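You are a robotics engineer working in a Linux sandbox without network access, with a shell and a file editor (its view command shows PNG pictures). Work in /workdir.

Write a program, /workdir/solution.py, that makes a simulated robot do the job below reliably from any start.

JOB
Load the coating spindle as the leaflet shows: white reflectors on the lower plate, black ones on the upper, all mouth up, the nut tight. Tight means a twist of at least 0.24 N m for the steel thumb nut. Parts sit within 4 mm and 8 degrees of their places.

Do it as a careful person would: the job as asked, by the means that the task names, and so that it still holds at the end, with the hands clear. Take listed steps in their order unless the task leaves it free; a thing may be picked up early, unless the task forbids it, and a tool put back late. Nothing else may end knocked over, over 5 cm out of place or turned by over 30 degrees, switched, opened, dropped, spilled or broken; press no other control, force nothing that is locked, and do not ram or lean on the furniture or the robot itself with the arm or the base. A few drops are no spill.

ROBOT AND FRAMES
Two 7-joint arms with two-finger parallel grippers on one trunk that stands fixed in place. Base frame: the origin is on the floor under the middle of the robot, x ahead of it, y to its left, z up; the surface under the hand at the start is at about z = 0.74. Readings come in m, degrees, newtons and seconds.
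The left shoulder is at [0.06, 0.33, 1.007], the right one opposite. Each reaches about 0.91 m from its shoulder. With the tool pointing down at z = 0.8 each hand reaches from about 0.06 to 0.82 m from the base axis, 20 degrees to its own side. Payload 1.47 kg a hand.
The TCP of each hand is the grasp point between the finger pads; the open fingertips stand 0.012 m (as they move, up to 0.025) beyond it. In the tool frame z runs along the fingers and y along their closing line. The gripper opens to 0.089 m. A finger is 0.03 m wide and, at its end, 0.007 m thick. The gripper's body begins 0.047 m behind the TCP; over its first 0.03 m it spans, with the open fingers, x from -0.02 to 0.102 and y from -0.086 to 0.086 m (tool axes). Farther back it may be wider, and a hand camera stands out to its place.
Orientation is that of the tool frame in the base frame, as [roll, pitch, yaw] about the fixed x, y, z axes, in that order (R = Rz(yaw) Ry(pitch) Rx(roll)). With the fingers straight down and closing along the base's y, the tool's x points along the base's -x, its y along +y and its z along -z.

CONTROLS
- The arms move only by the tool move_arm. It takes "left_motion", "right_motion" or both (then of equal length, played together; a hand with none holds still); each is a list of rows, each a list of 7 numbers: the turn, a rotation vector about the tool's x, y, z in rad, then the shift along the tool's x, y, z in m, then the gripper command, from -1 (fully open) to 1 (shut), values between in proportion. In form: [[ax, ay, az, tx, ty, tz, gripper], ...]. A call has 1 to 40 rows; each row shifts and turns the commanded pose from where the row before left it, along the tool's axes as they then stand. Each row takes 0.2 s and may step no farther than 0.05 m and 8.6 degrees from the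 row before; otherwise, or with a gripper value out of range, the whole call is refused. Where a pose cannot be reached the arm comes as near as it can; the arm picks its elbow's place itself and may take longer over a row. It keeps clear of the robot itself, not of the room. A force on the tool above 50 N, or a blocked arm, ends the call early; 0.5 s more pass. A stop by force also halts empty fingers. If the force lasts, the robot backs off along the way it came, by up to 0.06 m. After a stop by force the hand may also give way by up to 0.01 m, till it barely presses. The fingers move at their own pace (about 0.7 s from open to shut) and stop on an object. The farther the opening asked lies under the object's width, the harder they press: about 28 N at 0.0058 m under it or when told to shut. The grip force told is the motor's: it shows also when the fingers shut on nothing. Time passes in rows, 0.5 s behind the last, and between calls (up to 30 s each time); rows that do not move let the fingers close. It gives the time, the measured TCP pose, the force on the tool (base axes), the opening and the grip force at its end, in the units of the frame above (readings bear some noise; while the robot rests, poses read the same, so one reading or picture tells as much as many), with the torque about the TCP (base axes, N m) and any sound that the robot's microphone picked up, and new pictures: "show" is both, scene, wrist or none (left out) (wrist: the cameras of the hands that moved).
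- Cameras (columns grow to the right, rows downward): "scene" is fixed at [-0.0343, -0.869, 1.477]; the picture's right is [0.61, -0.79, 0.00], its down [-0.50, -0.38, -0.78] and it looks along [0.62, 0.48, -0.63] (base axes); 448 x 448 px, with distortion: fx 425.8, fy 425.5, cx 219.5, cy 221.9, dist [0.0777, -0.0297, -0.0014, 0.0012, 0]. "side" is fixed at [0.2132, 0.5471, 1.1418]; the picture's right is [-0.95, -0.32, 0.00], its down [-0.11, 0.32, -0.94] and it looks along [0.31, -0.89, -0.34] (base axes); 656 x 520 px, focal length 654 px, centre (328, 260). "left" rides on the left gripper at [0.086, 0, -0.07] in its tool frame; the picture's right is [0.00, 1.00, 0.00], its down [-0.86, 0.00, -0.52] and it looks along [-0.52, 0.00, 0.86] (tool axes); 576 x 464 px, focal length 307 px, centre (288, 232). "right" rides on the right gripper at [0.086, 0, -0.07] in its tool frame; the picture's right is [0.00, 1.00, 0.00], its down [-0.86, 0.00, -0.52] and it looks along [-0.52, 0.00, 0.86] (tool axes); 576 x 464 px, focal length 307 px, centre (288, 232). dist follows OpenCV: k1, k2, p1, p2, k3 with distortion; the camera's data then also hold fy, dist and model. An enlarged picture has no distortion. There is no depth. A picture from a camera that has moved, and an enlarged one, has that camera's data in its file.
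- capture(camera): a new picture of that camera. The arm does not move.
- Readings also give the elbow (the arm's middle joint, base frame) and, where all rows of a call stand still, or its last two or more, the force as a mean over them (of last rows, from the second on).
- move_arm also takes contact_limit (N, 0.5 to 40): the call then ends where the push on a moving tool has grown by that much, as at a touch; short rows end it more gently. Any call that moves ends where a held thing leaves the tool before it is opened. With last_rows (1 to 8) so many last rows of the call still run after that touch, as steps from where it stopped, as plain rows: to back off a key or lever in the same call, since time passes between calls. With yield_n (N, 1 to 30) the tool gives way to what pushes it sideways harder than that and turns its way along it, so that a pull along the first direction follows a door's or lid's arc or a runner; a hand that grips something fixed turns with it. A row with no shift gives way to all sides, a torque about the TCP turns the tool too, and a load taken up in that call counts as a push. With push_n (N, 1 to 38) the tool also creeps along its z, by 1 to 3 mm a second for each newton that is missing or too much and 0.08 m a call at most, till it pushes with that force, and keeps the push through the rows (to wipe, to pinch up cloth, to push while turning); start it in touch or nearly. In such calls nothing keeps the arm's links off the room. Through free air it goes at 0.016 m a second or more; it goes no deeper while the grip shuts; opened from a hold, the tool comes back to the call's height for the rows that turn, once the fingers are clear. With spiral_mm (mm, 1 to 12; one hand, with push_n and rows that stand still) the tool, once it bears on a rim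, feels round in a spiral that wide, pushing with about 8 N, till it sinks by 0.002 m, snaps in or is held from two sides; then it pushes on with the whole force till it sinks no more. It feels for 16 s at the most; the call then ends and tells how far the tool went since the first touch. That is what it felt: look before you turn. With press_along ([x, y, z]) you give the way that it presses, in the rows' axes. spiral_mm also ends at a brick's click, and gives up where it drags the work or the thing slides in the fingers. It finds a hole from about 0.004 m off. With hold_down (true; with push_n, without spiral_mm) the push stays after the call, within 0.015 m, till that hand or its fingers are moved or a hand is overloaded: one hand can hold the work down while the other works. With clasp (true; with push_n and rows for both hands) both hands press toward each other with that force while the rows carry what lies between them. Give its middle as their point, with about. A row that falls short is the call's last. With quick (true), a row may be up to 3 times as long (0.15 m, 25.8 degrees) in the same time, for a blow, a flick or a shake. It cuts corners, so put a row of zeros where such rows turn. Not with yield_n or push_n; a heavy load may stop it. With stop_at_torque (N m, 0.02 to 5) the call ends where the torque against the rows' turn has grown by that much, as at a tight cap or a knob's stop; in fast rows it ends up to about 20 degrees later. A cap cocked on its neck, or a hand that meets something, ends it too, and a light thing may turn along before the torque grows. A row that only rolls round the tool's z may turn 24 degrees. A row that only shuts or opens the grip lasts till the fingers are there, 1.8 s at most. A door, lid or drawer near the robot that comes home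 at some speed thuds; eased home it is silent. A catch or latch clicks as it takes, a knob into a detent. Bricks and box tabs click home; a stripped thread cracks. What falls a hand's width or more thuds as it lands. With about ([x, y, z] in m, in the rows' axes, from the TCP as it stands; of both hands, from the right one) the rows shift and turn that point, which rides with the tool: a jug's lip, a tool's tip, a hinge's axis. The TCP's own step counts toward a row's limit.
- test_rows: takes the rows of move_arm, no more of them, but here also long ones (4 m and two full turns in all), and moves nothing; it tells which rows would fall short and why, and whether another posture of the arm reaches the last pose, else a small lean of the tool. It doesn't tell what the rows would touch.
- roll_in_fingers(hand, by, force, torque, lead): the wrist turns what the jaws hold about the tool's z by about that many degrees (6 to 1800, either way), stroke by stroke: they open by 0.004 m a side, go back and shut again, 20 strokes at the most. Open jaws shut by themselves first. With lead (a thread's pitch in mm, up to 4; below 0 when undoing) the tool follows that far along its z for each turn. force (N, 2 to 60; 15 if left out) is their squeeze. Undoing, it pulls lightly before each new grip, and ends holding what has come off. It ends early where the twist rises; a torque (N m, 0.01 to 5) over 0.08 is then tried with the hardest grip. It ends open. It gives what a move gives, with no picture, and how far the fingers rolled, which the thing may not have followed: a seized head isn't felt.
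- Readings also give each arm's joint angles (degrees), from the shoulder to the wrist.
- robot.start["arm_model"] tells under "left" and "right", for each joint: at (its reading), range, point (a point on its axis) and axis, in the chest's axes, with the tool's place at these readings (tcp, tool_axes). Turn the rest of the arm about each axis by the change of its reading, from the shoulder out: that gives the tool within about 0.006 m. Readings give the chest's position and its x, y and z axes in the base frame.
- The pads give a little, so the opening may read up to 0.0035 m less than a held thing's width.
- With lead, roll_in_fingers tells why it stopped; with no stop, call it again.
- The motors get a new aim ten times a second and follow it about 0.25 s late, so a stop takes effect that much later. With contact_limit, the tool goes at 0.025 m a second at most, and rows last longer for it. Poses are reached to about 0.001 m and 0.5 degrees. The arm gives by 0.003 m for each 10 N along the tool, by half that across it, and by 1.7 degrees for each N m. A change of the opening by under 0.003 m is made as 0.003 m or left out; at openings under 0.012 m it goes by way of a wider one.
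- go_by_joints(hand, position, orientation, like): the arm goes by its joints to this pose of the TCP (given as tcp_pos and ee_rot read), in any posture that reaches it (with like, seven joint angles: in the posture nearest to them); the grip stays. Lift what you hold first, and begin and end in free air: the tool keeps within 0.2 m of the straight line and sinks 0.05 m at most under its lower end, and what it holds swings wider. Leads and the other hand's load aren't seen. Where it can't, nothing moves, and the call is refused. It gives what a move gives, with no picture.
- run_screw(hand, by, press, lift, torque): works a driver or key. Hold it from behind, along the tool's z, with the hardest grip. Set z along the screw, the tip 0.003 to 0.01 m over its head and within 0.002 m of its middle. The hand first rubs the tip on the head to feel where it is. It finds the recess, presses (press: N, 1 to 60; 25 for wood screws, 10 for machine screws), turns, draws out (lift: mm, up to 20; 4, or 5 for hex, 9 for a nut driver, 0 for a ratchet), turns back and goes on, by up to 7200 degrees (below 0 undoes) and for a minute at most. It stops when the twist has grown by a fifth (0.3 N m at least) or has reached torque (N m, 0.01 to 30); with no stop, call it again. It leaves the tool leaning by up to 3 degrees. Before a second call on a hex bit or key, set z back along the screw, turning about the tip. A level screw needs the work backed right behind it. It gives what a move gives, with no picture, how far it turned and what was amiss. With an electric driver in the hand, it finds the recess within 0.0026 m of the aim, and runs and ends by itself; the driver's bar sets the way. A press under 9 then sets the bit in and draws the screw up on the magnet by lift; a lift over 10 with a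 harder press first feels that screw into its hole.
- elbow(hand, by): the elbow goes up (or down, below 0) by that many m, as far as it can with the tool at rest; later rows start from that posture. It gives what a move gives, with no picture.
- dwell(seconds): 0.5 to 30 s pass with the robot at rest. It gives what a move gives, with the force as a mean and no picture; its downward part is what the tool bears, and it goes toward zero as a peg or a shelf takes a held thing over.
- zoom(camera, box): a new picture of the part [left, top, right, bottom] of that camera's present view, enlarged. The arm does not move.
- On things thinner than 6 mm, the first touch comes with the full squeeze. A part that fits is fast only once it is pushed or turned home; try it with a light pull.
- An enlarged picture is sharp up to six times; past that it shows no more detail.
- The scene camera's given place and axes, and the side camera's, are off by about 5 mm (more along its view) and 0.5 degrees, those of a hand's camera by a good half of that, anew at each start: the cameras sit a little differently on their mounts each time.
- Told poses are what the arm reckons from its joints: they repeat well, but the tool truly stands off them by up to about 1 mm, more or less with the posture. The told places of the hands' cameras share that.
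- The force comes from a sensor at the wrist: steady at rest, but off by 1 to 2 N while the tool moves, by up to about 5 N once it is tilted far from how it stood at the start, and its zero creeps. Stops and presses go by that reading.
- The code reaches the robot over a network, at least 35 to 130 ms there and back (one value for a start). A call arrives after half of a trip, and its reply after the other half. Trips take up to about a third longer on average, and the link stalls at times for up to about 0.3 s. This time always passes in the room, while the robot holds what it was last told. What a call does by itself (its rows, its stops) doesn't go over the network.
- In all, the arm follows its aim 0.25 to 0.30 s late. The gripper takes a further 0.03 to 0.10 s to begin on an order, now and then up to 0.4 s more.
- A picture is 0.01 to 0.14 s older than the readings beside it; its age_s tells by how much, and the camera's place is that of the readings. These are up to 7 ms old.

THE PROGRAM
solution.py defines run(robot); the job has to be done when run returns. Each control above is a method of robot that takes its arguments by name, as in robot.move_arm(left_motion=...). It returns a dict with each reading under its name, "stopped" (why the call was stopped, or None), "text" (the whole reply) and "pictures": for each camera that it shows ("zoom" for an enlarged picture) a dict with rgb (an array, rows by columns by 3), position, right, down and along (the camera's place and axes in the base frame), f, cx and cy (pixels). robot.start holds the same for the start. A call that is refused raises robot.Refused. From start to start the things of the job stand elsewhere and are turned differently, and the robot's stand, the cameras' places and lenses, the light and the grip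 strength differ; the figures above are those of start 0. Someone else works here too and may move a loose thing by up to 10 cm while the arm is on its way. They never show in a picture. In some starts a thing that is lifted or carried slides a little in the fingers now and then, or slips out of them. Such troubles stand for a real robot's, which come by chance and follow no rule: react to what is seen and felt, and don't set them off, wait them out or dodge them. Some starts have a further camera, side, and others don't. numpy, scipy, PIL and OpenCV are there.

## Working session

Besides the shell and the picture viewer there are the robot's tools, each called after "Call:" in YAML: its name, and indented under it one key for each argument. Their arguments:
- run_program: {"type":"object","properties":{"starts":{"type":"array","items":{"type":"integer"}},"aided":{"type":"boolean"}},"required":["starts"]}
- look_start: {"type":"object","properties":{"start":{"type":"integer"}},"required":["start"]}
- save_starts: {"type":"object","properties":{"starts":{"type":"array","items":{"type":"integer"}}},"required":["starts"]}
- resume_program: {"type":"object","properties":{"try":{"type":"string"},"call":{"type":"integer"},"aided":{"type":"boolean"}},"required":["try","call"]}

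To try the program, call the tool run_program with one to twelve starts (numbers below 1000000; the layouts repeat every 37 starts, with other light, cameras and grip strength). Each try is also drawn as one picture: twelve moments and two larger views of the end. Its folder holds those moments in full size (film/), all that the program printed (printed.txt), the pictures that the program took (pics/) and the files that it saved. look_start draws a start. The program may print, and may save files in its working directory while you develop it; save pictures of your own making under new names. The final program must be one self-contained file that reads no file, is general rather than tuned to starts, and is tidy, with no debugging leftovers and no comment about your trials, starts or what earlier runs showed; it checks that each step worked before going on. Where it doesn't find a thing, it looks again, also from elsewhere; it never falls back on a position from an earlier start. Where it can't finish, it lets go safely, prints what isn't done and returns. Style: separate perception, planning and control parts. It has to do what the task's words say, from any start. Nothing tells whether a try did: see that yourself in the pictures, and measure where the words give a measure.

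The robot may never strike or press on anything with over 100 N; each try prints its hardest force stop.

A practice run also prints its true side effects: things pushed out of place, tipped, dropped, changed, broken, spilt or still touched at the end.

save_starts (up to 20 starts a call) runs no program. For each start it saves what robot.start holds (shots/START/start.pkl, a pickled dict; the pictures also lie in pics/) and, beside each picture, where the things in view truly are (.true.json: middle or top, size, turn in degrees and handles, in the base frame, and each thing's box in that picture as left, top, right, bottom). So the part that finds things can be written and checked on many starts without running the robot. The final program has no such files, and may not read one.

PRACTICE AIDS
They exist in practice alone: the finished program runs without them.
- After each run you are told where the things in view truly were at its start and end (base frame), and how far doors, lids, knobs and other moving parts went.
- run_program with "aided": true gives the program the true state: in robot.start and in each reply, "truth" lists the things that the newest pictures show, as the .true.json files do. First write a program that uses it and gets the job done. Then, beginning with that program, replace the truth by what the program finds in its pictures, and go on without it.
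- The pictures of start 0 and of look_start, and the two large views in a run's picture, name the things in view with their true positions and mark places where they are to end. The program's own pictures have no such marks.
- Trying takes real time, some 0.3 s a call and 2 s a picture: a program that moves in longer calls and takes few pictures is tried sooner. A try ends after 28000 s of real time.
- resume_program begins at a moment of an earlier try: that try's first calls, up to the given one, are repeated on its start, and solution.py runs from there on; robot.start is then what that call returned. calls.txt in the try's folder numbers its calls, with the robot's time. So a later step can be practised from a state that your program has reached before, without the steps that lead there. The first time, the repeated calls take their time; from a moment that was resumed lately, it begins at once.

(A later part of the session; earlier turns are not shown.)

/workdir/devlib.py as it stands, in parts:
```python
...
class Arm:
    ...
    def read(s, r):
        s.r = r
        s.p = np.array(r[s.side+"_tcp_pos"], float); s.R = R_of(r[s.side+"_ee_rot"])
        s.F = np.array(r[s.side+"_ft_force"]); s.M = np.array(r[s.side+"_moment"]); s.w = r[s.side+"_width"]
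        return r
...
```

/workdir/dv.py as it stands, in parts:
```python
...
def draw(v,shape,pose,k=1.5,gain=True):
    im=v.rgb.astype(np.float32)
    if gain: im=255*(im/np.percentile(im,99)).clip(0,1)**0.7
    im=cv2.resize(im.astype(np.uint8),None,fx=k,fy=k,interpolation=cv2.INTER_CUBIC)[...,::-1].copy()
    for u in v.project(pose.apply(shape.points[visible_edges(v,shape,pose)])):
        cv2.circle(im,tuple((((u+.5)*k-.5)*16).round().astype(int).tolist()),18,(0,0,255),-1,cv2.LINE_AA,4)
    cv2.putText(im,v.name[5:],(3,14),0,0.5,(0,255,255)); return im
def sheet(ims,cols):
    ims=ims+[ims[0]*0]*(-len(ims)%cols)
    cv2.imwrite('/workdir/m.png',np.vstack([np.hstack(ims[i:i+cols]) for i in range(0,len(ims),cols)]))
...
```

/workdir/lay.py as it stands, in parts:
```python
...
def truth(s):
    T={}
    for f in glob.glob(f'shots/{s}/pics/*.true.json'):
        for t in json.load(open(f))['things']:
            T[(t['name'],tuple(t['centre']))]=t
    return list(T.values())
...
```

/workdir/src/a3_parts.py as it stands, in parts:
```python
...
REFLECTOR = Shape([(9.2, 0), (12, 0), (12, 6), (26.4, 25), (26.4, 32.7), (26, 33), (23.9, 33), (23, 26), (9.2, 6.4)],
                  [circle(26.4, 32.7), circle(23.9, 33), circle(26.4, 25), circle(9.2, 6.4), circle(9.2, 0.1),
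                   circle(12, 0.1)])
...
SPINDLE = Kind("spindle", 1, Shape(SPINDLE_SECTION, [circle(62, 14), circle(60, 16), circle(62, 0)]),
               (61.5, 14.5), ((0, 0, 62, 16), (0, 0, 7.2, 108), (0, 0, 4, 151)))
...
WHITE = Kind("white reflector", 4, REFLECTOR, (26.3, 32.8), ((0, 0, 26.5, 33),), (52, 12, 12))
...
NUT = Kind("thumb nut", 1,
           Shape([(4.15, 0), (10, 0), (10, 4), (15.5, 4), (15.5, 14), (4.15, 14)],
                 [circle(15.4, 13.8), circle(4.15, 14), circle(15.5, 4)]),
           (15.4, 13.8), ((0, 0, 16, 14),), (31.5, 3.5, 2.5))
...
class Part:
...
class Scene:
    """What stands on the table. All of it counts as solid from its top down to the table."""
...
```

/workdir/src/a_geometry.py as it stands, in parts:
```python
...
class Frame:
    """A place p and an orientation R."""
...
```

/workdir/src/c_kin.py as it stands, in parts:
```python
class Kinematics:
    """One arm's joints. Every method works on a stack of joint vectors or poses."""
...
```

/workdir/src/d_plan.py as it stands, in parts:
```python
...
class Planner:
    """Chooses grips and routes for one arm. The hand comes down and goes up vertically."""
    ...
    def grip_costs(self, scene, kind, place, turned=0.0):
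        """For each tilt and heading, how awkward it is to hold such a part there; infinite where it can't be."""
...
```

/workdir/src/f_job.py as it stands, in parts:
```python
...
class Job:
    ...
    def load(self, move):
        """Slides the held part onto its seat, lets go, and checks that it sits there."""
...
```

```bash
cd /workdir && cat src/f_job.py; cat sub.py lg.sh t_plan.py
```

```text
TABLE_HEIGHT = 0.74
THREAD_PITCH = 1.25
TIGHT = 0.24
# Where the camera is held to look the table over (x, y, heading), and where when that isn't enough.
SURVEY = [(0.47, -0.62, -130), (0.72, -0.62, -25), (0.74, -0.33, 0), (0.70, -0.04, 25), (0.47, -0.04, 110),
          (0.50, -0.33, 80)]
SECOND_LOOK = [(0.58, -0.48, -60), (0.58, -0.2, 0), (0.36, -0.33, -100), (0.45, -0.85, -60), (0.66, -0.78, -40),
               (0.80, -0.48, -10), (0.80, -0.18, 10), (0.62, 0.16, 40), (0.40, 0.20, 70)]


class Job:
    """Loads the spindle one transfer at a time, each planned from what was last seen."""

    def __init__(self, robot):
        self.arm, self.idle_arm = Arm(robot, "right"), Arm(robot, "left")
        self.scene = Scene(TABLE_HEIGHT)
        self.known_parts = len(STEPS)
        self.tight = False

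    def overhead(self, x, y, heading, height=0.35):
        """The tool's pose from which the camera looks straight down on a place of the table."""
        R = tool_axes(heading, 30)
        return Frame(np.array([x, y, self.scene.table + height]) - R @ self.arm.mount.p, R)

    def views_from(self, stands):
        """A view from each of the stands that the arm gets to."""
        for stand in stands:
            with suppress(Trouble):
                self.arm.open_in_free_air(self.scene, FULL_OPENING)
                self.arm.travel(self.scene, self.overhead(*stand))
                view = self.arm.look()
                dbg_view(view, "survey") #DBG
                yield view

    def park_idle_arm(self):
        self.idle_arm.rise(0.05)
        self.idle_arm.move(Frame(np.array([0.35, 0.5, 1.15]), self.idle_arm.pose.R), step=0.045)

    def survey(self):
        """Finds the leaflet, the spindle and the loose parts."""
        scene, views = self.scene, []
        for stands in (SURVEY, SECOND_LOOK):
            views += self.views_from(stands)
            scene.leaflet = find_leaflet(views, scene.table)
            spindles = [part for view in views for part in spot_parts(view, scene, [SPINDLE])]
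            if scene.leaflet and spindles:
                break
        if not spindles:
            raise Trouble("the spindle wasn't found")
        scene.spindle, scene.unseen = max(spindles, key=lambda part: part.score), REFLECTOR.height
        for view in views:
            update_scene(scene, view)
        dbg("survey", [sum(p.kind is k for p in scene.loose) for k in KINDS], "leaflet", scene.leaflet and scene.leaflet.p * 1000, [round(p.score, 2) for p in spindles]) #DBG
        self.measure_spindle()

    def measure_spindle(self):
        """Sights the shaft from all sides: this gives its place and its turn, and the camera's true mount."""
        arm, scene = self.arm, self.scene
        spindle, yaws = scene.spindle, []
        radial = bearing(spindle.pose.p - arm.kinematics.shoulder)
        for swing, tilt in ((100, 0), (10, 0), (-80, 0), (-20, 35), (55, 15), (-120, 15), (30, 30)):
            arm.mount_error = calibrate([spindle] + scene.loose)
            dbg("   mount", arm.mount_error[:3] * 1000, np.degrees(arm.mount_error[3:]), "spindle", spindle.pose.p * 1000) #DBG
            if len(yaws) == 4:
                spindle.pose = Frame(spindle.pose.p, turn("z", yaws[0] + np.median(wrap(np.array(yaws) - yaws[0], 90))))
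                return
            tip = spindle.pose.p + SHAFT.height * UP
            arm.travel(scene, Frame(tip + 0.045 * UP - 0.02 * toward(radial + swing), tool_axes(radial + swing, tilt)))
            view = arm.look()
            dbg_view(view, "round") #DBG
            update_scene(scene, view)
            view = arm.zoom(tip - 0.02 * UP, 0.035)
            fit = fit_shaft(view, spindle.pose, (4 if yaws else 10) * MM)
            dbg_view(view, "shaft", [(SHAFT, fit.pose, (0, 0, 255))]) #DBG
            dbg("shaft", rel(fit.pose, spindle.pose), fit.score, "yaw", fit.pose.yaw) #DBG
            if fit.score > 0.4:
                spindle.sightings.append(Sighting.of(view, fit.pose.p + SHAFT.height * UP, tip[2]))
                yaws.append(fit.pose.yaw)
        raise Trouble("the spindle's shaft can't be made out")

    def search(self):
        """Looks for the parts that are missing: on the seat that is next, then all over the table."""
        scene = self.scene
        dbg("SEARCH", [kind.name for kind in scene.missing()]) #DBG
        stands = sorted(SURVEY, key=lambda stand: np.linalg.norm(stand[:2] - self.arm.pose.p[:2]))
        for view in self.views_from(stands + SECOND_LOOK):
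            update_scene(scene, view)
            if scene.next_seat()[0] in scene.missing():
                self.confirm_seat(view)
            if not scene.missing():
                break
        self.known_parts = len(scene.loose + scene.loaded)

    def confirm_seat(self, view):
        """Counts the next part as loaded if the view shows it on its seat."""
        kind, seat = self.scene.next_seat()
        fit = fit_upright(view, kind, seat.p)
        dbg_view(view, "seated " + kind.name, [(kind.shape, fit.pose, (0, 0, 255))]) #DBG
        dbg("   seated", rel(fit.pose, seat)[:3], fit.pose.yaw, fit.score, fit.seen) #DBG
        seated = fit.score > 0.33 and fit.seen > 40 and np.linalg.norm(fit.pose.p - seat.p) < 3 * MM
        if seated:
            self.scene.loaded.append(Part(kind, fit.pose))
        return seated

    def pick(self, move):
        """Takes the part, after a last look at it from close by."""
        arm, scene, part, kind = self.arm, self.scene, move.part, move.part.kind
        dbg("PICK", kind.name, part.pose.p * 1000, "tilt", move.tilt, move.pick_heading, move.place_heading, "loads", move.loads) #DBG
        part.tried.append(move.pick_heading)
        arm.open_in_free_air(scene, kind.opening)
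        arm.travel(scene, move.pick().shifted(HOVER * UP))
        view = arm.look()
        fit = fit_upright(view, kind, part.pose.p)
        dbg_view(view, "pick " + kind.name, [(kind.shape, fit.pose, (0, 0, 255))]) #DBG
        dbg("   seen", rel(fit.pose, part.pose), fit.score) #DBG
        if fit.score < 0.33:
            scene.loose.remove(part)
        update_scene(scene, view)
        if part not in scene.loose:
            raise Trouble(f"the {kind.name} isn't where it was")
        part.pose = fit.pose
        if not arm.planner.has_room(scene.changed(without=[part]), move.pick(), kind):
            raise Trouble(f"the hand has no room at the {kind.name}")
        above = move.pick().shifted((scene.unseen + 4 * MM - kind.grip[1] * MM) * UP)
        (arm.settle if kind is NUT else arm.move)(above)
        if not arm.descend(move.pick().p[2]):
            raise Trouble(f"the fingers met something on their way down to the {kind.name}")
        arm.grasp(part)
        scene.loose.remove(part)

    def measure_hold(self):
        """Measures how the part sits in the fingers, which it may have slid in."""
        arm, kind = self.arm, self.arm.kind

        def close_fit(pose):
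            view = arm.zoom(pose.apply(0.7 * kind.shape.height * UP), 1.25 * kind.shape.radius + 2 * MM)
            fit = fit_held(view, kind, pose)
            dbg_view(view, "held " + kind.name, [(kind.shape, fit.pose, (0, 0, 255))]) #DBG
            dbg("   held", rel(arm.pose.inverse() @ fit.pose, arm.in_hand), "world", rel(fit.pose, arm.hand().held.pose), fit.score, fit.seen) #DBG
            return fit

        expected = arm.hand().held.pose
        fit = close_fit(expected)
        if fit.score < 0.5 or np.linalg.norm(fit.pose.p - expected.p) > 3 * MM:
            fit = max(fit, close_fit(find_held(arm.look(), kind, expected)), key=lambda each: each.score)
        if fit.score < 0.36:
            raise Trouble(f"the {kind.name} can't be made out in the fingers")
        arm.in_hand = arm.pose.inverse() @ fit.pose

    def line_up(self, move):
        """Brings the held part to just over its peg or the shaft; gives the tool's pose with the part seated."""
        arm, scene, kind, seat = self.arm, self.scene, move.part.kind, move.to
        mark, target = (PEG, seat) if kind.shape is REFLECTOR else (TIP, scene.spindle.pose)
        depth = target.p[2] + mark.height - seat.p[2]
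        entry = holding_pose(kind, arm.in_hand, seat, move.place()).shifted(depth * UP)
        stand = arm.planner.sighting_pose(scene, arm.camera, entry, mark, target)
        dbg("   stand", rel(stand, entry)[:3] if stand else None) #DBG
        arm.travel(scene, stand or entry.shifted(0.02 * UP))
        self.measure_hold()
        if stand:
            view = arm.zoom(target.p + mark.height * UP, 0.014)
            fit = fit_mark(view, mark, target)
            dbg_view(view, "mark", [(mark, fit.pose, (0, 0, 255))]) #DBG
            dbg("   mark", rel(fit.pose, target), fit.score, fit.seen) #DBG
            if fit.score > 0.45 and fit.seen > 24:
                seat = seat.shifted((fit.pose.p - target.p) * [1, 1, 0])
        goal = holding_pose(kind, arm.in_hand, seat, arm.pose)
        off_centre = kind is NUT and (np.hypot(*arm.in_hand.p[:2]) > 2 * MM or arm.in_hand.lean < 178)
        if off_centre or not arm.planner.has_room(scene, goal, kind):
            raise Trouble(f"the {kind.name} sits askew in the fingers")
        over = goal.shifted((depth + 3 * MM) * UP)
        arm.move(Frame(np.r_[over.p[:2], max(arm.pose.p[2], over.p[2] + 8 * MM)], over.R), step=0.02)
        arm.settle(over)
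        return goal

    def load(self, move):
        """Slides the held part onto its seat, lets go, and checks that it sits there."""
        arm, kind = self.arm, move.part.kind
        for attempt in range(3):
            height = self.line_up(move).p[2] + (THREAD_START if kind is NUT else 0)
            if arm.descend(height, beyond=2 * MM):
                break
            if attempt:
                arm.feel_for_hole()
                if arm.descend(height, beyond=2 * MM):
                    break
        else:
            raise Trouble(f"the {kind.name} doesn't go down to its seat")
        if kind is NUT:
            self.scene.loaded.append(Part(NUT, move.to.shifted(THREAD_START * UP)))
            arm.roll(720, 1.5 * TIGHT)
            return
        arm.open_to(kind.opening)
        arm.rise(HOVER)
        if not self.confirm_seat(arm.look()):
            raise Trouble(f"the {kind.name} isn't seen on its seat")

    def put_down(self, move):
        """Stands the held part on the table."""
        arm, scene, kind = self.arm, self.scene, move.part.kind
        arm.travel(scene, holding_pose(kind, arm.in_hand, move.to, move.place()).shifted(HOVER * UP))
        with suppress(Trouble):
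            self.measure_hold()
        goal = holding_pose(kind, arm.in_hand, move.to, move.place(), keyed=False)
        arm.move(goal.shifted((scene.unseen + 4 * MM) * UP))
        if not arm.descend(goal.p[2] + 2 * MM, beyond=5 * MM):
            scene.blocked.append(move.to.p)
            raise Trouble(f"something is in the way of putting the {kind.name} down")
        scene.loose.append(Part(kind, Frame(move.to.p, turn("z", (goal @ arm.in_hand).yaw))))
        arm.open_to(kind.opening)

    def free_hand(self):
        """Puts down what the hand still holds after a setback."""
        move = self.arm.planner.way_out(self.scene, self.arm.hand())
        if move is None:
            raise Trouble(f"there is no place to put the {self.arm.kind.name} down")
        self.put_down(move)

    def tighten(self):
        """Runs the nut farther down its thread; once it is seated, measures the twist that it holds."""
        arm, scene = self.arm, self.scene
        nut, seat = scene.loaded[-1], scene.changed(without=scene.loaded[-1:]).next_seat()[1]
        if nut.distance(arm.pose.p) > 5 * MM:
            heading = bearing(seat.p - arm.kinematics.shoulder)
            arm.open_in_free_air(scene, NUT.opening)
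            arm.travel(scene, grip_pose(NUT, nut.pose.p, heading, 0).shifted(0.02 * UP))
        view = arm.zoom(nut.pose.p + NUT.shape.height * UP, 0.028)
        fit = fit_on_thread(view, seat)
        dbg_view(view, "nut", [(NUT.shape, fit.pose, (0, 0, 255))]) #DBG
        dbg("   nut", rel(fit.pose, seat)[:3], fit.score) #DBG
        if fit.score < 0.33:
            scene.loaded.remove(nut)
            raise Trouble("the nut isn't on the thread")
        gap = max(fit.pose.p[2] - seat.p[2], 0)
        nut.pose = seat.shifted(gap * UP)
        arm.settle(grip_pose(NUT, nut.pose.p, heading_and_tilt(arm.pose.R)[0], 0))
        if arm.roll(1800, 1.5 * TIGHT) and gap < 4.5 * MM:
            self.check_nut(nut, seat)

    def check_nut(self, nut, seat):
        arm = self.arm
        view = arm.zoom(seat.p + NUT.shape.height * UP, 0.028)
        fit = fit_on_thread(view, seat)
        dbg_view(view, "nut", [(NUT.shape, fit.pose, (0, 0, 255))]) #DBG
        dbg("   nut", rel(fit.pose, seat)[:3], fit.score) #DBG
        if fit.pose.p[2] - seat.p[2] > 1.5 * MM:
            raise Trouble("the nut has stopped short of its seat")
        nut.pose = seat
        arm.settle(grip_pose(NUT, seat.p, heading_and_tilt(arm.pose.R)[0], 0))
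        arm.grasp(nut)
        try:
            twist = arm.twist(1.3 * TIGHT)
        finally:
            arm.open_to(NUT.opening)
        self.tight = twist > 1.1 * TIGHT
        print(f"The nut withstands a twist of {twist:.2f} N m.")

    def step(self):
        """Does the one thing that is to be done next."""
        scene = self.scene
        if not self.surveyed:
            self.survey()
            self.surveyed = True
        elif self.arm.kind:
            self.free_hand()
        elif len(scene.loaded) == len(STEPS):
            self.tighten()
        elif scene.missing() and len(scene.loose + scene.loaded) < self.known_parts:
            self.search()
        else:
            move = self.arm.planner.next_move(scene)
            if move is None:
                self.known_parts = len(STEPS)
                for view in self.views_from(SURVEY * (not scene.missing())):
                    update_scene(scene, view)
                raise Trouble(f"no {scene.next_seat()[0].name} stands where it can be taken")
            self.pick(move)
            (self.load if move.loads else self.put_down)(move)

    def withdraw(self):
        """Leaves the hand empty and clear of the work."""
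        arm = self.arm
        if arm.kind:
            with suppress(Trouble):
                self.free_hand()
        if arm.kind:
            opening = arm.kind.opening
            with suppress(Trouble):
                arm.descend(self.scene.table)
            arm.order_opening(opening)
        with suppress(Trouble):
            arm.rise(HOVER)
        with suppress(Trouble):
            arm.travel(self.scene, Frame(np.array([0.42, -0.45, self.scene.table + 0.3]), tool_axes(0, 0)))

    def run(self):
        """Works on till the nut is tight, or till many steps in a row have brought the load no farther."""
        self.surveyed = False
        with suppress(Trouble):
            self.park_idle_arm()
        loaded = idle_steps = 0
        while not self.tight and idle_steps < 14:
            try:
                self.step()
            except Trouble as trouble:
                print(f"Setback: {trouble}.")
                dbg("TROUBLE", trouble) #DBG
            idle_steps = 0 if len(self.scene.loaded) > loaded else idle_steps + 1
            loaded = max(loaded, len(self.scene.loaded))
        self.withdraw()
        if self.tight:
            print("The spindle is loaded and the nut is tight.")
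        else:
            left = [f"load a {kind.name}" for kind, _, _ in STEPS[len(self.scene.loaded):]]
            print("Not done:", ", ".join(left + ["tighten the nut"]))


def run(robot):
    Job(robot).run()
def sub(path, old, new):
    s=open(path).read(); assert s.count(old)==1, (path, s.count(old), old); open(path,'w').write(s.replace(old,new))
def between(path, a, b, new):
    s=open(path).read(); i=s.index(a); j=s.index(b,i) if b else len(s); open(path,'w').write(s[:i]+new+s[j:])
#!/bin/bash
# lg.sh run [extra exclude]
grep -v -E " view |travel|   leg|${2:-zzzz}" /workdir/runs/$1/log.txt | cut -c1-200
import pickle,sys,time,lay
for f in "a_geometry a2_shapes a3_parts b_view b2_spot c_kin d_plan".split(): exec(open(f'src/{f}.py').read())
NAME={'spindle':'coating spindle','tier plate':'tier plate','brass spacer':'brass spacer','white reflector':'white raw reflector','black reflector':'black raw reflector','shield disc':'shield disc','lot ring':'lot ring','thumb nut':'steel thumb nut'}
KIND={NAME[k.name]:k for k in KINDS}
LEGS=[]
for s in map(int,sys.argv[1:]):
    T=lay.truth(s); st=pickle.load(open(f'shots/{s}/start.pkl','rb'))
    sc=Scene(0.74); sc.unseen=0.033
    P=[Part(KIND[t['name']],Frame(np.r_[t['centre'][:2],0.74],turn('z',t['yaw']))) for t in T if t['name'] in KIND]
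    sp=[p for p in P if p.kind is SPINDLE]
    if not sp:
        best=max([(min(p.distance(np.array([x,y,0]))-p.kind.shape.radius for p in P),x,y) for x in (0.61,0.66) for y in (-0.34,-0.39,-0.44)])
        sp=[Part(SPINDLE,Frame(np.array([best[1],best[2],0.74])))]; P+=sp
    if len(P)<16: print(s,'incomplete',len(P))
    sc.spindle=sp[0]; sc.loose=[p for p in P if p.kind is not SPINDLE]; sc.leaflet=Frame(sp[0].pose.p+[0.187,0,0])
    pl=Planner(Kinematics(st,'right')); t0=time.time()
    cur=Frame(np.array([0.5,-0.33,1.0]),tool_axes(0,30)); out=[]
    def go(goal,w,held=None,scene=None):
        global cur
        q=pl.kinematics.upright(cur.p[None],cur.R[None])[0][0]
        r=pl.route(scene or sc,Hand(cur,w,held),goal)
        if not r: print('NOROUTE',pl.polar(cur).round(2),pl.polar(goal).round(2)); pickle.dump((cur.p,cur.R,goal.p,goal.R),open('nr.pkl','wb'))
        cur=goal
        if r:
            at=0; n=0
            while at<len(r.q)-1: at=next(pl.leg_ends(scene or sc,r,at,r.q[at])); n+=1
            LEGS.append(n)
        return '' if r else '!'
    def do(m):
        global sc
        k=m.part.kind; w=k.grip[0]*MM
        g=grip_pose(k,m.part.pose.p,m.pick_heading,m.tilt); a=go(g.shifted(HOVER*UP),w+0.014)
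        globals()['cur']=g
        sc=sc.changed(without=[m.part]); e=grip_pose(k,m.to.p,m.place_heading,m.tilt)
        b=go(e.shifted(0.02*UP),w,m.part); globals()['cur']=e
        if m.loads: sc=sc.changed(loaded=[Part(k,m.to)])
        else: sc.loose=sc.loose+[Part(k,m.to)]
        out.append(f"{'' if m.loads else 'R:'}{k.name.split()[0][:3]}{a}{m.tilt:.0f}{b}({m.cost:.0f})")
    for i in range(25):
        if len(sc.loaded)==15: break
        m=pl.next_move(sc)
        if not m: out.append('FAIL '+sc.next_seat()[0].name+str([p.pose.p[:2] for p in sc.loose if p.kind is sc.next_seat()[0]])); break
        do(m)
    print(s,f'{time.time()-t0:.0f}s',' '.join(out),flush=True)
print(np.bincount(LEGS))
```

```bash
cd /workdir && ./lg.sh 020_start1 'settle|descend' | head -150; cat runs/020_start1/printed.txt | head -40; cat lay.py
```

```text
  18.1 #14    NEW brass spacer [ 587.77 -592.9   740.  ] 0.56 []
  18.1 #14    NEW black reflector [ 649.48 -714.45  740.  ] 0.50 []
  18.1 #14    NEW black reflector [ 430.58 -526.21  740.  ] 0.41 []
  18.1 #14    NEW tier plate [ 705.66 -521.49  740.  ] 0.59 []
  18.1 #14    NEW lot ring [ 577.95 -227.25  740.  ] 0.64 []
  18.1 #14    NEW black reflector [ 781.82 -335.18  740.  ] 0.64 []
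  18.1 #14    NEW thumb nut [752.45 -37.97 740.  ] 0.63 []
  18.1 #14    NEW tier plate [ 732.9  -170.71  740.  ] 0.58 []
  18.1 #14    NEW white reflector [884.6  -56.02 740.  ] 0.46 []
  18.1 #14    NEW white reflector [522.69 -47.48 740.  ] 0.62 []
  18.1 #14    NEW brass spacer [ 562.37 -158.45  740.  ] 0.56 []
  18.1 #14    NEW shield disc [520.19  67.8  740.  ] 0.50 []
  18.1 #14    NEW black reflector [ 467.81 -415.41  740.  ] 0.60 []
  18.1 #14    NEW white reflector [ 525.24 -304.41  740.  ] 0.58 []
  18.1 #14    NEW white reflector [ 445.25 -294.69  740.  ] 0.57 []
  18.1 #14 survey [0, 2, 2, 4, 4, 1, 1, 1] leaflet [ 844. -340.  740.] [0.42, 0.48]
  18.1 #14    mount [-0.59 -1.15  0.92] [0.19 0.23 0.1 ] spindle [ 659.72 -341.3   740.  ]
  32.0 #17 shaft [ 0.61  2.    0.24  0.   -0.    0.14] 0.60 yaw -0.38
  32.0 #17    mount [-0.41 -1.12  1.23] [0.18 0.21 0.11] spindle [ 660.52 -339.59  740.  ]
  36.4 #20 shaft [ 0.16 -0.53 -0.11  0.   -0.    0.36] 0.60 yaw -0.16
  36.4 #20    mount [-0.53 -0.97  1.29] [0.2  0.22 0.1 ] spindle [ 660.51 -339.81  740.  ]
  40.9 #23 shaft [-0.26 -0.63 -0.23 -0.   -0.    0.46] 0.62 yaw -0.06
  40.9 #23    mount [-0.56 -0.79  1.3 ] [0.21 0.21 0.07] spindle [ 660.42 -339.94  740.  ]
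  44.8 #26 shaft [-0.29  0.13 -0.26  0.   -0.    0.54] 0.56 yaw 0.02
  44.8 #26    mount [-0.56 -0.92  1.44] [0.2  0.21 0.07] spindle [ 660.41 -339.9   740.  ]
  44.8 #26 PICK black reflector [ 783.56 -335.68  740.  ] tilt 15.00 0.00 -60.00 loads False
  50.7 #29    seen [-0.6   0.1  -0.    0.    0.   -5.21] 0.46
  55.3 #32    grasp black reflector w 50.40 18.10 [0.1, -0.2, 0.1]
  56.6 #33    TRUTH black raw reflector [ 782. -335.  809.] yaw -163.00 tilt 0 from tcp [-2.8  -0.53 20.89]
  57.5 #34    TEXT ['stopped (right hand): the held thing left the tool; the commanded pose is now the measured one']
  57.5 #34    TRUTH black raw reflector [ 788. -348.  758.] yaw -121.00 tilt 60 from tcp [-8.78 10.38 72.85]
  57.5 #34 TROUBLE the black reflector has left the fingers
  57.5 #34 SEARCH ['black reflector']
  58.8 #35    TRUTH black raw reflector [ 783. -356.  758.] yaw -121.00 tilt 60 from tcp [-14.24  19.03  71.59]
 112.6 #58    TRUTH leaflet [ 939. -340.  873.] yaw -90.00 tilt 0 from tcp [  75.35 -161.43  173.56]
 122.8 #65 PICK tier plate [ 735.22 -172.2   740.  ] tilt 35.00 45.00 -39.06 loads True
 129.3 #68    seen [-0.15 -0.3  -0.    0.    0.   -0.25] 0.57
 134.8 #71    grasp tier plate w 25.60 18.10 [-0.7, -0.1, -0.3]
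 134.8 #71    stand None
 136.2 #72    TRUTH tier plate [ 735. -173.  806.] yaw -97.00 tilt 0 from tcp [-12.1   -0.44  28.04]
 138.5 #73    TRUTH tier plate [ 708. -252.  911.] yaw -135.00 tilt 0 from tcp [-12.18  -0.12  27.86]
 139.7 #74    TRUTH tier plate [ 700. -270.  924.] yaw -144.00 tilt 0 from tcp [-11.63  -0.01  28.48]
 141.6 #75    TRUTH tier plate [ 665. -332.  924.] yaw -176.00 tilt 0 from tcp [-11.6   -0.06  27.89]
 142.5 #76    TRUTH tier plate [ 660. -340.  924.] yaw 179.00 tilt 0 from tcp [-12.35  -0.21  27.85]
 142.5 #77    held [-0.16  0.15  0.16 -0.    0.04 -0.01] world [-0.12 -0.09 -0.23 -0.03 -0.03  0.  ] 0.41 291
 142.5 #79    held [-0.23  0.01  0.07  0.01 -0.02  0.  ] world [-0.12  0.09 -0.19  0.03  0.01  0.  ] 0.41 290
 144.8 #81    TRUTH tier plate [ 660. -340.  907.] yaw 179.00 tilt 0 from tcp [-11.96   0.01  28.49]
 151.5 #82    TRUTH tier plate [ 661. -340.  770.] yaw 179.00 tilt 0 from tcp [-11.35  -0.5   27.58]
 153.8 #85    seated [ 0.31 -0.42 -0.  ] 0.08 0.47 279
 153.8 #85 PICK brass spacer [ 561.39 -156.16  740.  ] tilt 35.00 60.00 -45.00 loads True
 162.9 #91    seen [ 0.38  0.26 -0.   -0.    0.   -2.35] 0.63
 167.8 #94    grasp brass spacer w 24.10 18.20 [-1.0, -0.3, -0.5]
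 167.8 #94    stand [-14.14  14.14  15.  ]
 169.1 #95    TRUTH brass spacer [ 562. -156.  803.] yaw 90.00 tilt 0 from tcp [-6.38  0.25 22.86]
 169.1 #95       REFUSED [  10.   15.    5.  130.   69.   25. -108.] [  9.  11.  -1. 116. -45.  40.  85.] [ 640.79 -319.88  943.62] [180.  -34.9 -45. ]
 169.1 #95       REFUSED [  10.   15.    5.  130.   69.   25. -108.] [  8.   8.  -1. 123. -47.  29.  76.] [ 632.24 -296.04  932.37] [180.  -34.9 -30.7]
 173.6 #96    TRUTH brass spacer [ 630. -275.  894.] yaw 14.00 tilt 0 from tcp [-6.57  0.27 21.89]
 174.9 #97    TRUTH brass spacer [ 646. -325.  921.] yaw -15.00 tilt 0 from tcp [-6.61 -0.37 22.21]
 175.8 #98    TRUTH brass spacer [ 646. -325.  917.] yaw -15.00 tilt 0 from tcp [-6.47 -0.12 21.45]
 175.8 #99    held [-0.51  0.02 -0.19 -0.18  0.09 -0.13] world [-0.39  0.36 -0.14 -0.22  0.09  0.  ] 0.73 88
 175.8 #100    mark [-0.43 -0.23 -0.    0.   -0.   -0.  ] 0.62 48
 177.1 #101    TRUTH brass spacer [ 660. -340.  916.] yaw -15.00 tilt 0 from tcp [-6.62 -0.08 21.6 ]
 178.1 #102    TRUTH brass spacer [ 660. -340.  905.] yaw -15.00 tilt 0 from tcp [-6.1  -0.02 21.96]
 183.4 #103    TRUTH brass spacer [ 661. -339.  794.] yaw -15.00 tilt 0 from tcp [-6.04 -0.22 22.01]
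 185.8 #106    seated [-0.3   0.79 -0.  ] -1.61 0.44 99
 185.8 #106 PICK white reflector [ 526.55 -302.69  740.  ] tilt 0.00 0.00 75.00 loads True
 191.8 #111    seen [-0.5  -0.64 -0.    0.    0.    0.4 ] 0.54
 197.1 #114    grasp white reflector w 51.10 17.70 [-0.2, 0.0, -0.2]
 197.1 #114    stand [-2.59 -9.66 30.  ]
 198.3 #115    TRUTH white raw reflector [ 525. -303.  809.] yaw -158.00 tilt 0 from tcp [-0.47 -0.5  17.4 ]
 200.0 #116    TRUTH white raw reflector [ 630. -306.  927.] yaw -113.00 tilt 0 from tcp [ 0.82 -0.15 17.5 ]
 201.5 #117    TRUTH white raw reflector [ 698. -310.  927.] yaw -83.00 tilt 0 from tcp [ 0.51 -0.09 17.3 ]
 203.2 #118    TRUTH white raw reflector [ 698. -310.  824.] yaw -83.00 tilt 0 from tcp [ 0.8  -0.14 17.8 ]
 203.2 #119    held [-1.49  0.28  1.39  0.06  0.01 -0.  ] world [-0.11 -1.52 -1.39  0.03  0.06  0.  ] 0.69 160
 203.2 #120    mark [ 0.67 -1.23 -0.    0.   -0.    0.  ] 0.72 61
 204.4 #121    TRUTH white raw reflector [ 701. -301.  825.] yaw -83.00 tilt 0 from tcp [-0.19  0.02 17.  ]
 205.6 #122    TRUTH white raw reflector [ 701. -300.  799.] yaw -83.00 tilt 0 from tcp [ 0.1  -0.06 17.1 ]
 206.8 #123    TRUTH white raw reflector [ 701. -301.  785.] yaw -83.00 tilt 1 from tcp [-0.76 -0.55 17.8 ]
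 209.2 #126    seated [ 0.98 -0.69 -0.  ] 0.12 0.49 223
 209.2 #126 PICK white reflector [ 446.32 -293.38  740.  ] tilt 0.00 0.00 -75.00 loads True
 214.0 #130    seen [ 0.17 -0.06 -0.    0.    0.   -3.41] 0.53
 218.7 #133    grasp white reflector w 51.10 18.20 [-0.1, 0.0, -0.1]
 218.7 #133    stand [-2.59  9.66 30.  ]
 219.9 #134    TRUTH white raw reflector [ 446. -294.  810.] yaw 8.00 tilt 0 from tcp [-0.47  0.27 17.4 ]
 221.8 #135    TRUTH white raw reflector [ 627. -340.  927.] yaw -45.00 tilt 0 from tcp [-0.56  0.2  17.3 ]
 223.1 #136    TRUTH white raw reflector [ 698. -370.  927.] yaw -66.00 tilt 0 from tcp [-1.2   0.08 17.1 ]
 224.7 #137    TRUTH white raw reflector [ 698. -370.  825.] yaw -66.00 tilt 0 from tcp [-1.59 -0.06 17.11]
 224.7 #138    held [-2.01  0.3   1.32  0.12 -0.18 -0.  ] world [-0.81  1.87 -1.32  0.2  -0.07 -0.  ] 0.61 158
 224.7 #139    mark [-1.81 -0.46  0.   -0.   -0.   -0.  ] 0.76 62
 225.8 #140    TRUTH white raw reflector [ 700. -382.  824.] yaw -66.00 tilt 0 from tcp [-0.8  -0.58 17.6 ]
 227.0 #141    TRUTH white raw reflector [ 699. -382.  799.] yaw -66.00 tilt 0 from tcp [-1.35  0.21 17.31]
 228.2 #142    TRUTH white raw reflector [ 699. -382.  786.] yaw -66.00 tilt 2 from tcp [-1.06  0.42 16.91]
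 230.7 #145    seated [-1.72 -1.1  -0.  ] 0.40 0.48 223
 230.7 #145 PICK white reflector [522.48 -45.41 740.  ] tilt 0.00 30.00 -15.00 loads True
 235.9 #150    seen [ 0.18 -0.37 -0.   -0.    0.   -1.5 ] 0.58
 240.6 #153    grasp white reflector w 50.80 18.10 [-0.3, 0.0, -0.1]
 240.6 #153    stand [-19.32   5.18  15.  ]
 241.9 #154    TRUTH white raw reflector [522. -46. 809.] yaw -171.00 tilt 0 from tcp [-0.03  0.03 17.3 ]
 243.2 #155    TRUTH white raw reflector [ 602. -296.  835.] yaw 144.00 tilt 0 from tcp [ 0.22 -0.02 17.7 ]
 244.1 #156    TRUTH white raw reflector [ 602. -295.  810.] yaw 144.00 tilt 0 from tcp [ 0.25 -0.36 17.2 ]
 244.1 #157    held [-1.02  0.26 -0.13  0.17  0.23 -0.  ] world [-1.05  0.01  0.13  0.1  -0.26  0.  ] 0.42 156
 244.1 #159    held [-2.75  0.12  1.56  0.22 -0.19  0.  ] world [-2.69  0.59 -1.57  0.26  0.13  0.  ] 0.65 157
 244.1 #160    mark [ 1.25  0.51 -0.    0.   -0.    0.  ] 0.71 62
 245.7 #161    TRUTH white raw reflector [ 624. -300.  809.] yaw 144.00 tilt 0 from tcp [-0.11 -0.23 17.8 ]
 246.6 #162    TRUTH white raw reflector [ 625. -300.  799.] yaw 144.00 tilt 0 from tcp [ 0.25 -0.33 17.5 ]
 251.2 #167    TRUTH white raw reflector [ 623. -300.  786.] yaw 145.00 tilt 6 from tcp [-1.08  0.12 17.3 ]
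 253.5 #170    seated [ 1.44  0.05 -0.  ] -1.05 0.47 223
 253.5 #170 TROUBLE no white reflector stands where it can be taken
 253.5 #170 SEARCH ['black reflector']
 315.3 #202 TROUBLE no white reflector stands where it can be taken
 315.3 #202 SEARCH ['black reflector']
 376.3 #232 TROUBLE no white reflector stands where it can be taken
 376.3 #232 SEARCH ['black reflector']
 440.5 #262 TROUBLE no white reflector stands where it can be taken
 440.5 #262 SEARCH ['black reflector']
 504.6 #292 TROUBLE no white reflector stands where it can be taken
 504.6 #292 SEARCH ['black reflector']
 567.6 #322 TROUBLE no white reflector stands where it can be taken
 567.6 #322 SEARCH ['black reflector']
 628.6 #352 TROUBLE no white reflector stands where it can be taken
 628.6 #352 SEARCH ['black reflector']
Setback: the black reflector has left the fingers.
Setback: no white reflector stands where it can be taken.
Setback: no white reflector stands where it can be taken.
Setback: no white reflector stands where it can be taken.
Setback: no white reflector stands where it can be taken.
Setback: no white reflector stands where it can be taken.
Setback: no white reflector stands where it can be taken.
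Setback: no white reflector stands where it can be taken.
Not done: load a white reflector, load a tier plate, load a brass spacer, load a black reflector, load a black reflector, load a black reflector, load a black reflector, load a shield disc, load a lot ring, load a thumb nut, tighten the nut
import json,glob,numpy as np,cv2
def truth(s):
    T={}
    for f in glob.glob(f'shots/{s}/pics/*.true.json'):
        for t in json.load(open(f))['things']:
            T[(t['name'],tuple(t['centre']))]=t
    return list(T.values())
if __name__=="__main__":
  W=np.full((5*290,8*230,3),200,np.uint8)
  from collections import defaultdict
  A=defaultdict(list)
  for s in range(37):
    T=truth(s); ox,oy=(s%8)*230,(s//8)*290
    print(s,len(T),[(t['name'],t['centre'],t['yaw'],t['size']) for t in T if t['name'] in('coating spindle','leaflet')], set((t['tilt'],t['foot_top_z'][0]) for t in T))
    for t in T:
        A[t['name']].append(t['centre'][:2]+t['size'])
        x,y=t['centre'][:2]; c={'tie':(90,90,90),'bra':(0,100,200),'whi':(255,255,255),'bla':(0,0,0),'shi':(0,150,0),'lot':(0,255,255),'ste':(0,0,255),'coa':(255,0,0),'lea':(255,0,255)}[t['name'][:3]]
        cv2.circle(W,(int(ox+(x-0.2)*270),int(oy+(0.2-y)*270)),int(min(t['size'][:2])/2*270),c,-1 if t['name']!='leaflet' else 1)
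    cv2.rectangle(W,(ox,oy),(ox+230,oy+290),(0,0,0)); cv2.putText(W,str(s),(ox+3,oy+15),0,0.5,(0,0,0))
  cv2.imwrite('m.png',W)
  for k,v in A.items():
    v=np.array(v); print(k,len(v),v.min(0),v.max(0), 'reachR',np.hypot(v[:,0]-.06,v[:,1]+.33).max().round(3))
```

```bash
cd /workdir && python3 t_plan.py 1; cat > t_w.py <<'E'
import pickle,sys,time,lay
for f in "a_geometry a2_shapes a3_parts b_view b2_spot c_kin d_plan".split(): exec(open(f'src/{f}.py').read())
np.set_printoptions(precision=1,suppress=True,linewidth=220)
st=pickle.load(open(f'shots/1/start.pkl','rb'))
print([(t['name'],t['centre']) for t in lay.truth(1)])
sc=Scene(0.74); sc.unseen=0.033
sc.spindle=Part(SPINDLE,Frame(np.array([.6604,-.34,.74]))); sc.leaflet=Frame(np.array([.844,-.34,.74]))
sc.loose=[Part(NUT,Frame(np.array([.7525,-.038,.74])))]
pl=Planner(Kinematics(st,'right')); print(pl.kinematics.shoulder)
for p in [(.8846,-.056),(.887,-.057),(.885,-.059)]:
    print(pl.grip_costs(sc,WHITE,np.r_[p,.74])[:,8:18])
E
python3 t_w.py
```

```text
1 9s R:bla15(1) tie35(9) bra35(9) whi0(2) whi0(2) whi0(2) whi44(12) tie15(6) bra0(6) bla0(2) bla0(2) bla0(2) bla0(2) shi0(6) lot15(7) R:thu15(1) thu0(6)
[ 0  9 14  9  2]
[('tier plate', [0.735, -0.172, 0.753]), ('brass spacer', [0.561, -0.156, 0.751]), ('white raw reflector', [0.446, -0.293, 0.756]), ('white raw reflector', [0.522, -0.045, 0.756]), ('white raw reflector', [0.526, -0.303, 0.756]), ('white raw reflector', [0.885, -0.059, 0.756]), ('tier plate', [0.707, -0.523, 0.753]), ('brass spacer', [0.585, -0.594, 0.751]), ('black raw reflector', [0.469, -0.413, 0.756]), ('black raw reflector', [0.429, -0.528, 0.756]), ('black raw reflector', [0.783, -0.335, 0.756]), ('black raw reflector', [0.646, -0.715, 0.756]), ('shield disc', [0.519, 0.07, 0.747]), ('lot ring',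 [0.581, -0.228, 0.745]), ('steel thumb nut', [0.754, -0.041, 0.747]), ('coating spindle', [0.66, -0.34, 0.815])]
[ 0.1 -0.3  1. ]
[[ inf  inf  inf  inf  inf  inf  inf  inf  inf  inf]
 [ inf  inf  inf  inf  inf  inf  inf  inf  inf  inf]
 [ inf  inf  inf  inf  inf  inf  inf  inf  inf  inf]
 [ inf  inf  inf  inf  inf  inf  inf  inf  inf  inf]
 [ inf  inf  inf  inf  inf  7.8  inf  inf  inf  inf]
 [ inf  inf  inf  inf  inf 11.3  inf  inf  inf  inf]]
[[ inf  inf  inf  inf  inf  inf  inf  inf  inf  inf]
 [ inf  inf  inf  inf  inf  inf  inf  inf  inf  inf]
 [ inf  inf  inf  inf  inf  inf  inf  inf  inf  inf]
 [ inf  inf  inf  inf  inf  inf  inf  inf  inf  inf]
 [ inf  inf  inf  inf  inf  8.   inf  inf  inf  inf]
 [ inf  inf  inf  inf  inf 11.1  inf  inf  inf  inf]]
[[inf inf inf inf inf inf inf inf inf inf]
 [inf inf inf inf inf inf inf inf inf inf]
 [inf inf inf inf inf inf inf inf inf inf]
 [inf inf inf inf inf inf inf inf inf inf]
 [inf inf inf inf inf inf inf inf inf inf]
 [inf inf inf inf inf inf inf inf inf inf]]
```

```bash
cd /workdir && python3 -c "
import lay
seen=set()
for t in lay.truth(1)+lay.truth(0):
    if t['name'] not in seen: print(t); seen.add(t['name'])
"; ls runs/020_start21 | grep -E "held_(white|black)|seated_(white|black)|pick_(white|black)" | tr '\n' ' '; cat dv.py
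```

```text
{'name': 'tier plate', 'centre': [0.735, -0.172, 0.753], 'size': [0.148, 0.148, 0.027], 'yaw': -97.0, 'tilt': 0, 'foot_top_z': [0.74, 0.767], 'box': [125, 264, 230, 340]}
{'name': 'brass spacer', 'centre': [0.561, -0.156, 0.751], 'size': [0.024, 0.024, 0.022], 'yaw': 90.0, 'tilt': 0, 'foot_top_z': [0.74, 0.762], 'box': [151, 183, 179, 210]}
{'name': 'white raw reflector', 'centre': [0.446, -0.293, 0.756], 'size': [0.052, 0.052, 0.033], 'yaw': 8.0, 'tilt': 0, 'foot_top_z': [0.74, 0.773], 'box': [0, 69, 21, 119]}
{'name': 'black raw reflector', 'centre': [0.469, -0.413, 0.756], 'size': [0.052, 0.052, 0.033], 'yaw': 99.0, 'tilt': 0, 'foot_top_z': [0.74, 0.773]}
{'name': 'shield disc', 'centre': [0.519, 0.07, 0.747], 'size': [0.09, 0.09, 0.014], 'yaw': 135.0, 'tilt': 0, 'foot_top_z': [0.74, 0.754], 'box': [322, 117, 403, 196]}
{'name': 'lot ring', 'centre': [0.581, -0.228, 0.745], 'size': [0.034, 0.034, 0.01], 'yaw': 36.0, 'tilt': 0, 'foot_top_z': [0.74, 0.75], 'box': [94, 195, 127, 223]}
{'name': 'steel thumb nut', 'centre': [0.754, -0.041, 0.747], 'size': [0.032, 0.032, 0.014], 'yaw': 170.0, 'tilt': 0, 'foot_top_z': [0.74, 0.754], 'box': [258, 304, 280, 324]}
{'name': 'coating spindle', 'centre': [0.66, -0.34, 0.815], 'size': [0.124, 0.124, 0.151], 'yaw': -90.0, 'tilt': 0, 'foot_top_z': [0.74, 0.891], 'box': [0, 219, 95, 310]}
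v022_pick_white_reflector.jpg v023_held_white_reflector.jpg v025_seated_white_reflector.jpg v026_pick_white_reflector.jpg v027_held_white_reflector.jpg v029_seated_white_reflector.jpg v030_pick_white_reflector.jpg v031_pick_white_reflector.jpg v032_pick_white_reflector.jpg v033_held_white_reflector.jpg v035_seated_white_reflector.jpg v036_pick_white_reflector.jpg v037_held_white_reflector.jpg v039_seated_white_reflector.jpg v048_pick_black_reflector.jpg v049_held_black_reflector.jpg v051_seated_black_reflector.jpg v052_pick_black_reflector.jpg v053_held_black_reflector.jpg v055_seated_black_reflector.jpg v056_pick_black_reflector.jpg v057_held_black_reflector.jpg v059_seated_black_reflector.jpg v060_pick_black_reflector.jpg v061_held_black_reflector.jpg v063_seated_black_reflector.jpg import pickle,glob,sys
for f in "a_geometry a2_shapes a3_parts b_view b2_spot c_kin d_plan".split(): exec(open(f'/workdir/src/{f}.py').read())
np.set_printoptions(precision=2,suppress=True,linewidth=170)
def load(jpg):
    d=pickle.load(open(jpg[:jpg.rindex('/')+5]+'.pkl','rb'))
    R=d['pose'][1]
    v=View(dict(rgb=cv2.imdecode(d['png'],1),right=R[:,0],down=R[:,1],along=R[:,2],position=d['pose'][0],f=d['f'],cx=d['centre'][0]+.5,cy=d['centre'][1]+.5),Hand(Frame(*d['hand'][:2]),d['hand'][2]),np.zeros(6))
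    v.told=Frame(*d['told']); v.over=[Frame(*o) for o in d['over']]; v.name=jpg
    return v
def draw(v,shape,pose,k=1.5,gain=True):
    im=v.rgb.astype(np.float32)
    if gain: im=255*(im/np.percentile(im,99)).clip(0,1)**0.7
    im=cv2.resize(im.astype(np.uint8),None,fx=k,fy=k,interpolation=cv2.INTER_CUBIC)[...,::-1].copy()
    for u in v.project(pose.apply(shape.points[visible_edges(v,shape,pose)])):
        cv2.circle(im,tuple((((u+.5)*k-.5)*16).round().astype(int).tolist()),18,(0,0,255),-1,cv2.LINE_AA,4)
    cv2.putText(im,v.name[5:],(3,14),0,0.5,(0,255,255)); return im
def sheet(ims,cols):
    ims=ims+[ims[0]*0]*(-len(ims)%cols)
    cv2.imwrite('/workdir/m.png',np.vstack([np.hstack(ims[i:i+cols]) for i in range(0,len(ims),cols)]))
def refine(views,poses,section,circles,free,zdoubt=0.4,extra=(),reach=0.8):
    """circles: list of [r,z,(cx,cy)]; free: list of (r_free,z_free)"""
    C=np.array([c[:2] for c in circles],float); poses=list(poses)
    cen=[c[2] if len(c)>2 else [(0,0)] for c in circles]
    def mk(C):
        E=[circle(r,z,cc) for (r,z),cs in zip(C,cen) for cc in cs]; own=np.concatenate([[i]*len(circle(C[i][0],0)[0]) for i,cs in enumerate(cen) for _ in cs])
        return Shape(section,E),own
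    for w in (reach,reach*0.6,0.35,0.3):
        sh,own=mk(C); M=[match_edges(v,sh,p,w*MM) for v,p in zip(views,poses)]
        out=np.cross(sh.tangents,UP); n=len(C); fr=np.array(free,float)
        def res(x):
            d=x[:2*n].reshape(n,2)*fr; r=[]
            for i,(m,p) in enumerate(zip(M,poses)):
                pts=m.points+(d[own[m.index],0:1]*out[m.index]+d[own[m.index],1:2]*UP)*MM
                s=x[2*n+5*i:2*n+5*i+5]; q=p.nudged(np.r_[s[:3]*[2,2,zdoubt]*MM,s[3:]*0.004,0])
                r.append(replace(m,points=pts).misses(q)*np.sqrt(m.weights)/0.15)
            return np.r_[np.concatenate(r),x*0.7]
        x=least_squares(res,np.zeros(2*n+5*len(views)),loss='cauchy').x
        C=C+x[:2*n].reshape(n,2)*fr
        for i in range(len(poses)):
            s=x[2*n+5*i:2*n+5*i+5]; poses[i]=poses[i].nudged(np.r_[s[:3]*[2,2,zdoubt]*MM,s[3:]*0.004,0])
    sh,own=mk(C)
    for i,c in enumerate(C):
        mm=np.concatenate([m.misses(p)[own[m.index]==i] for m,p in zip(M,poses)]) if len(own)==len(out) else []
        print('  circle',c,len(mm),np.median(np.abs(mm)).round(3) if len(mm) else '')
    return sh,poses
```

```bash
cd /workdir && cat > t_r.py <<'E'
from dv import *
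fs=['runs/020_start21/v023_held_white_reflector.jpg','runs/020_start21/v049_held_black_reflector.jpg']
ims=[]
for f in fs:
    v=load(f); ims.append(draw(v,REFLECTOR,v.over[0],k=1.6))
sheet(ims,2)
E
python3 t_r.py
```

```text
(no output)
```

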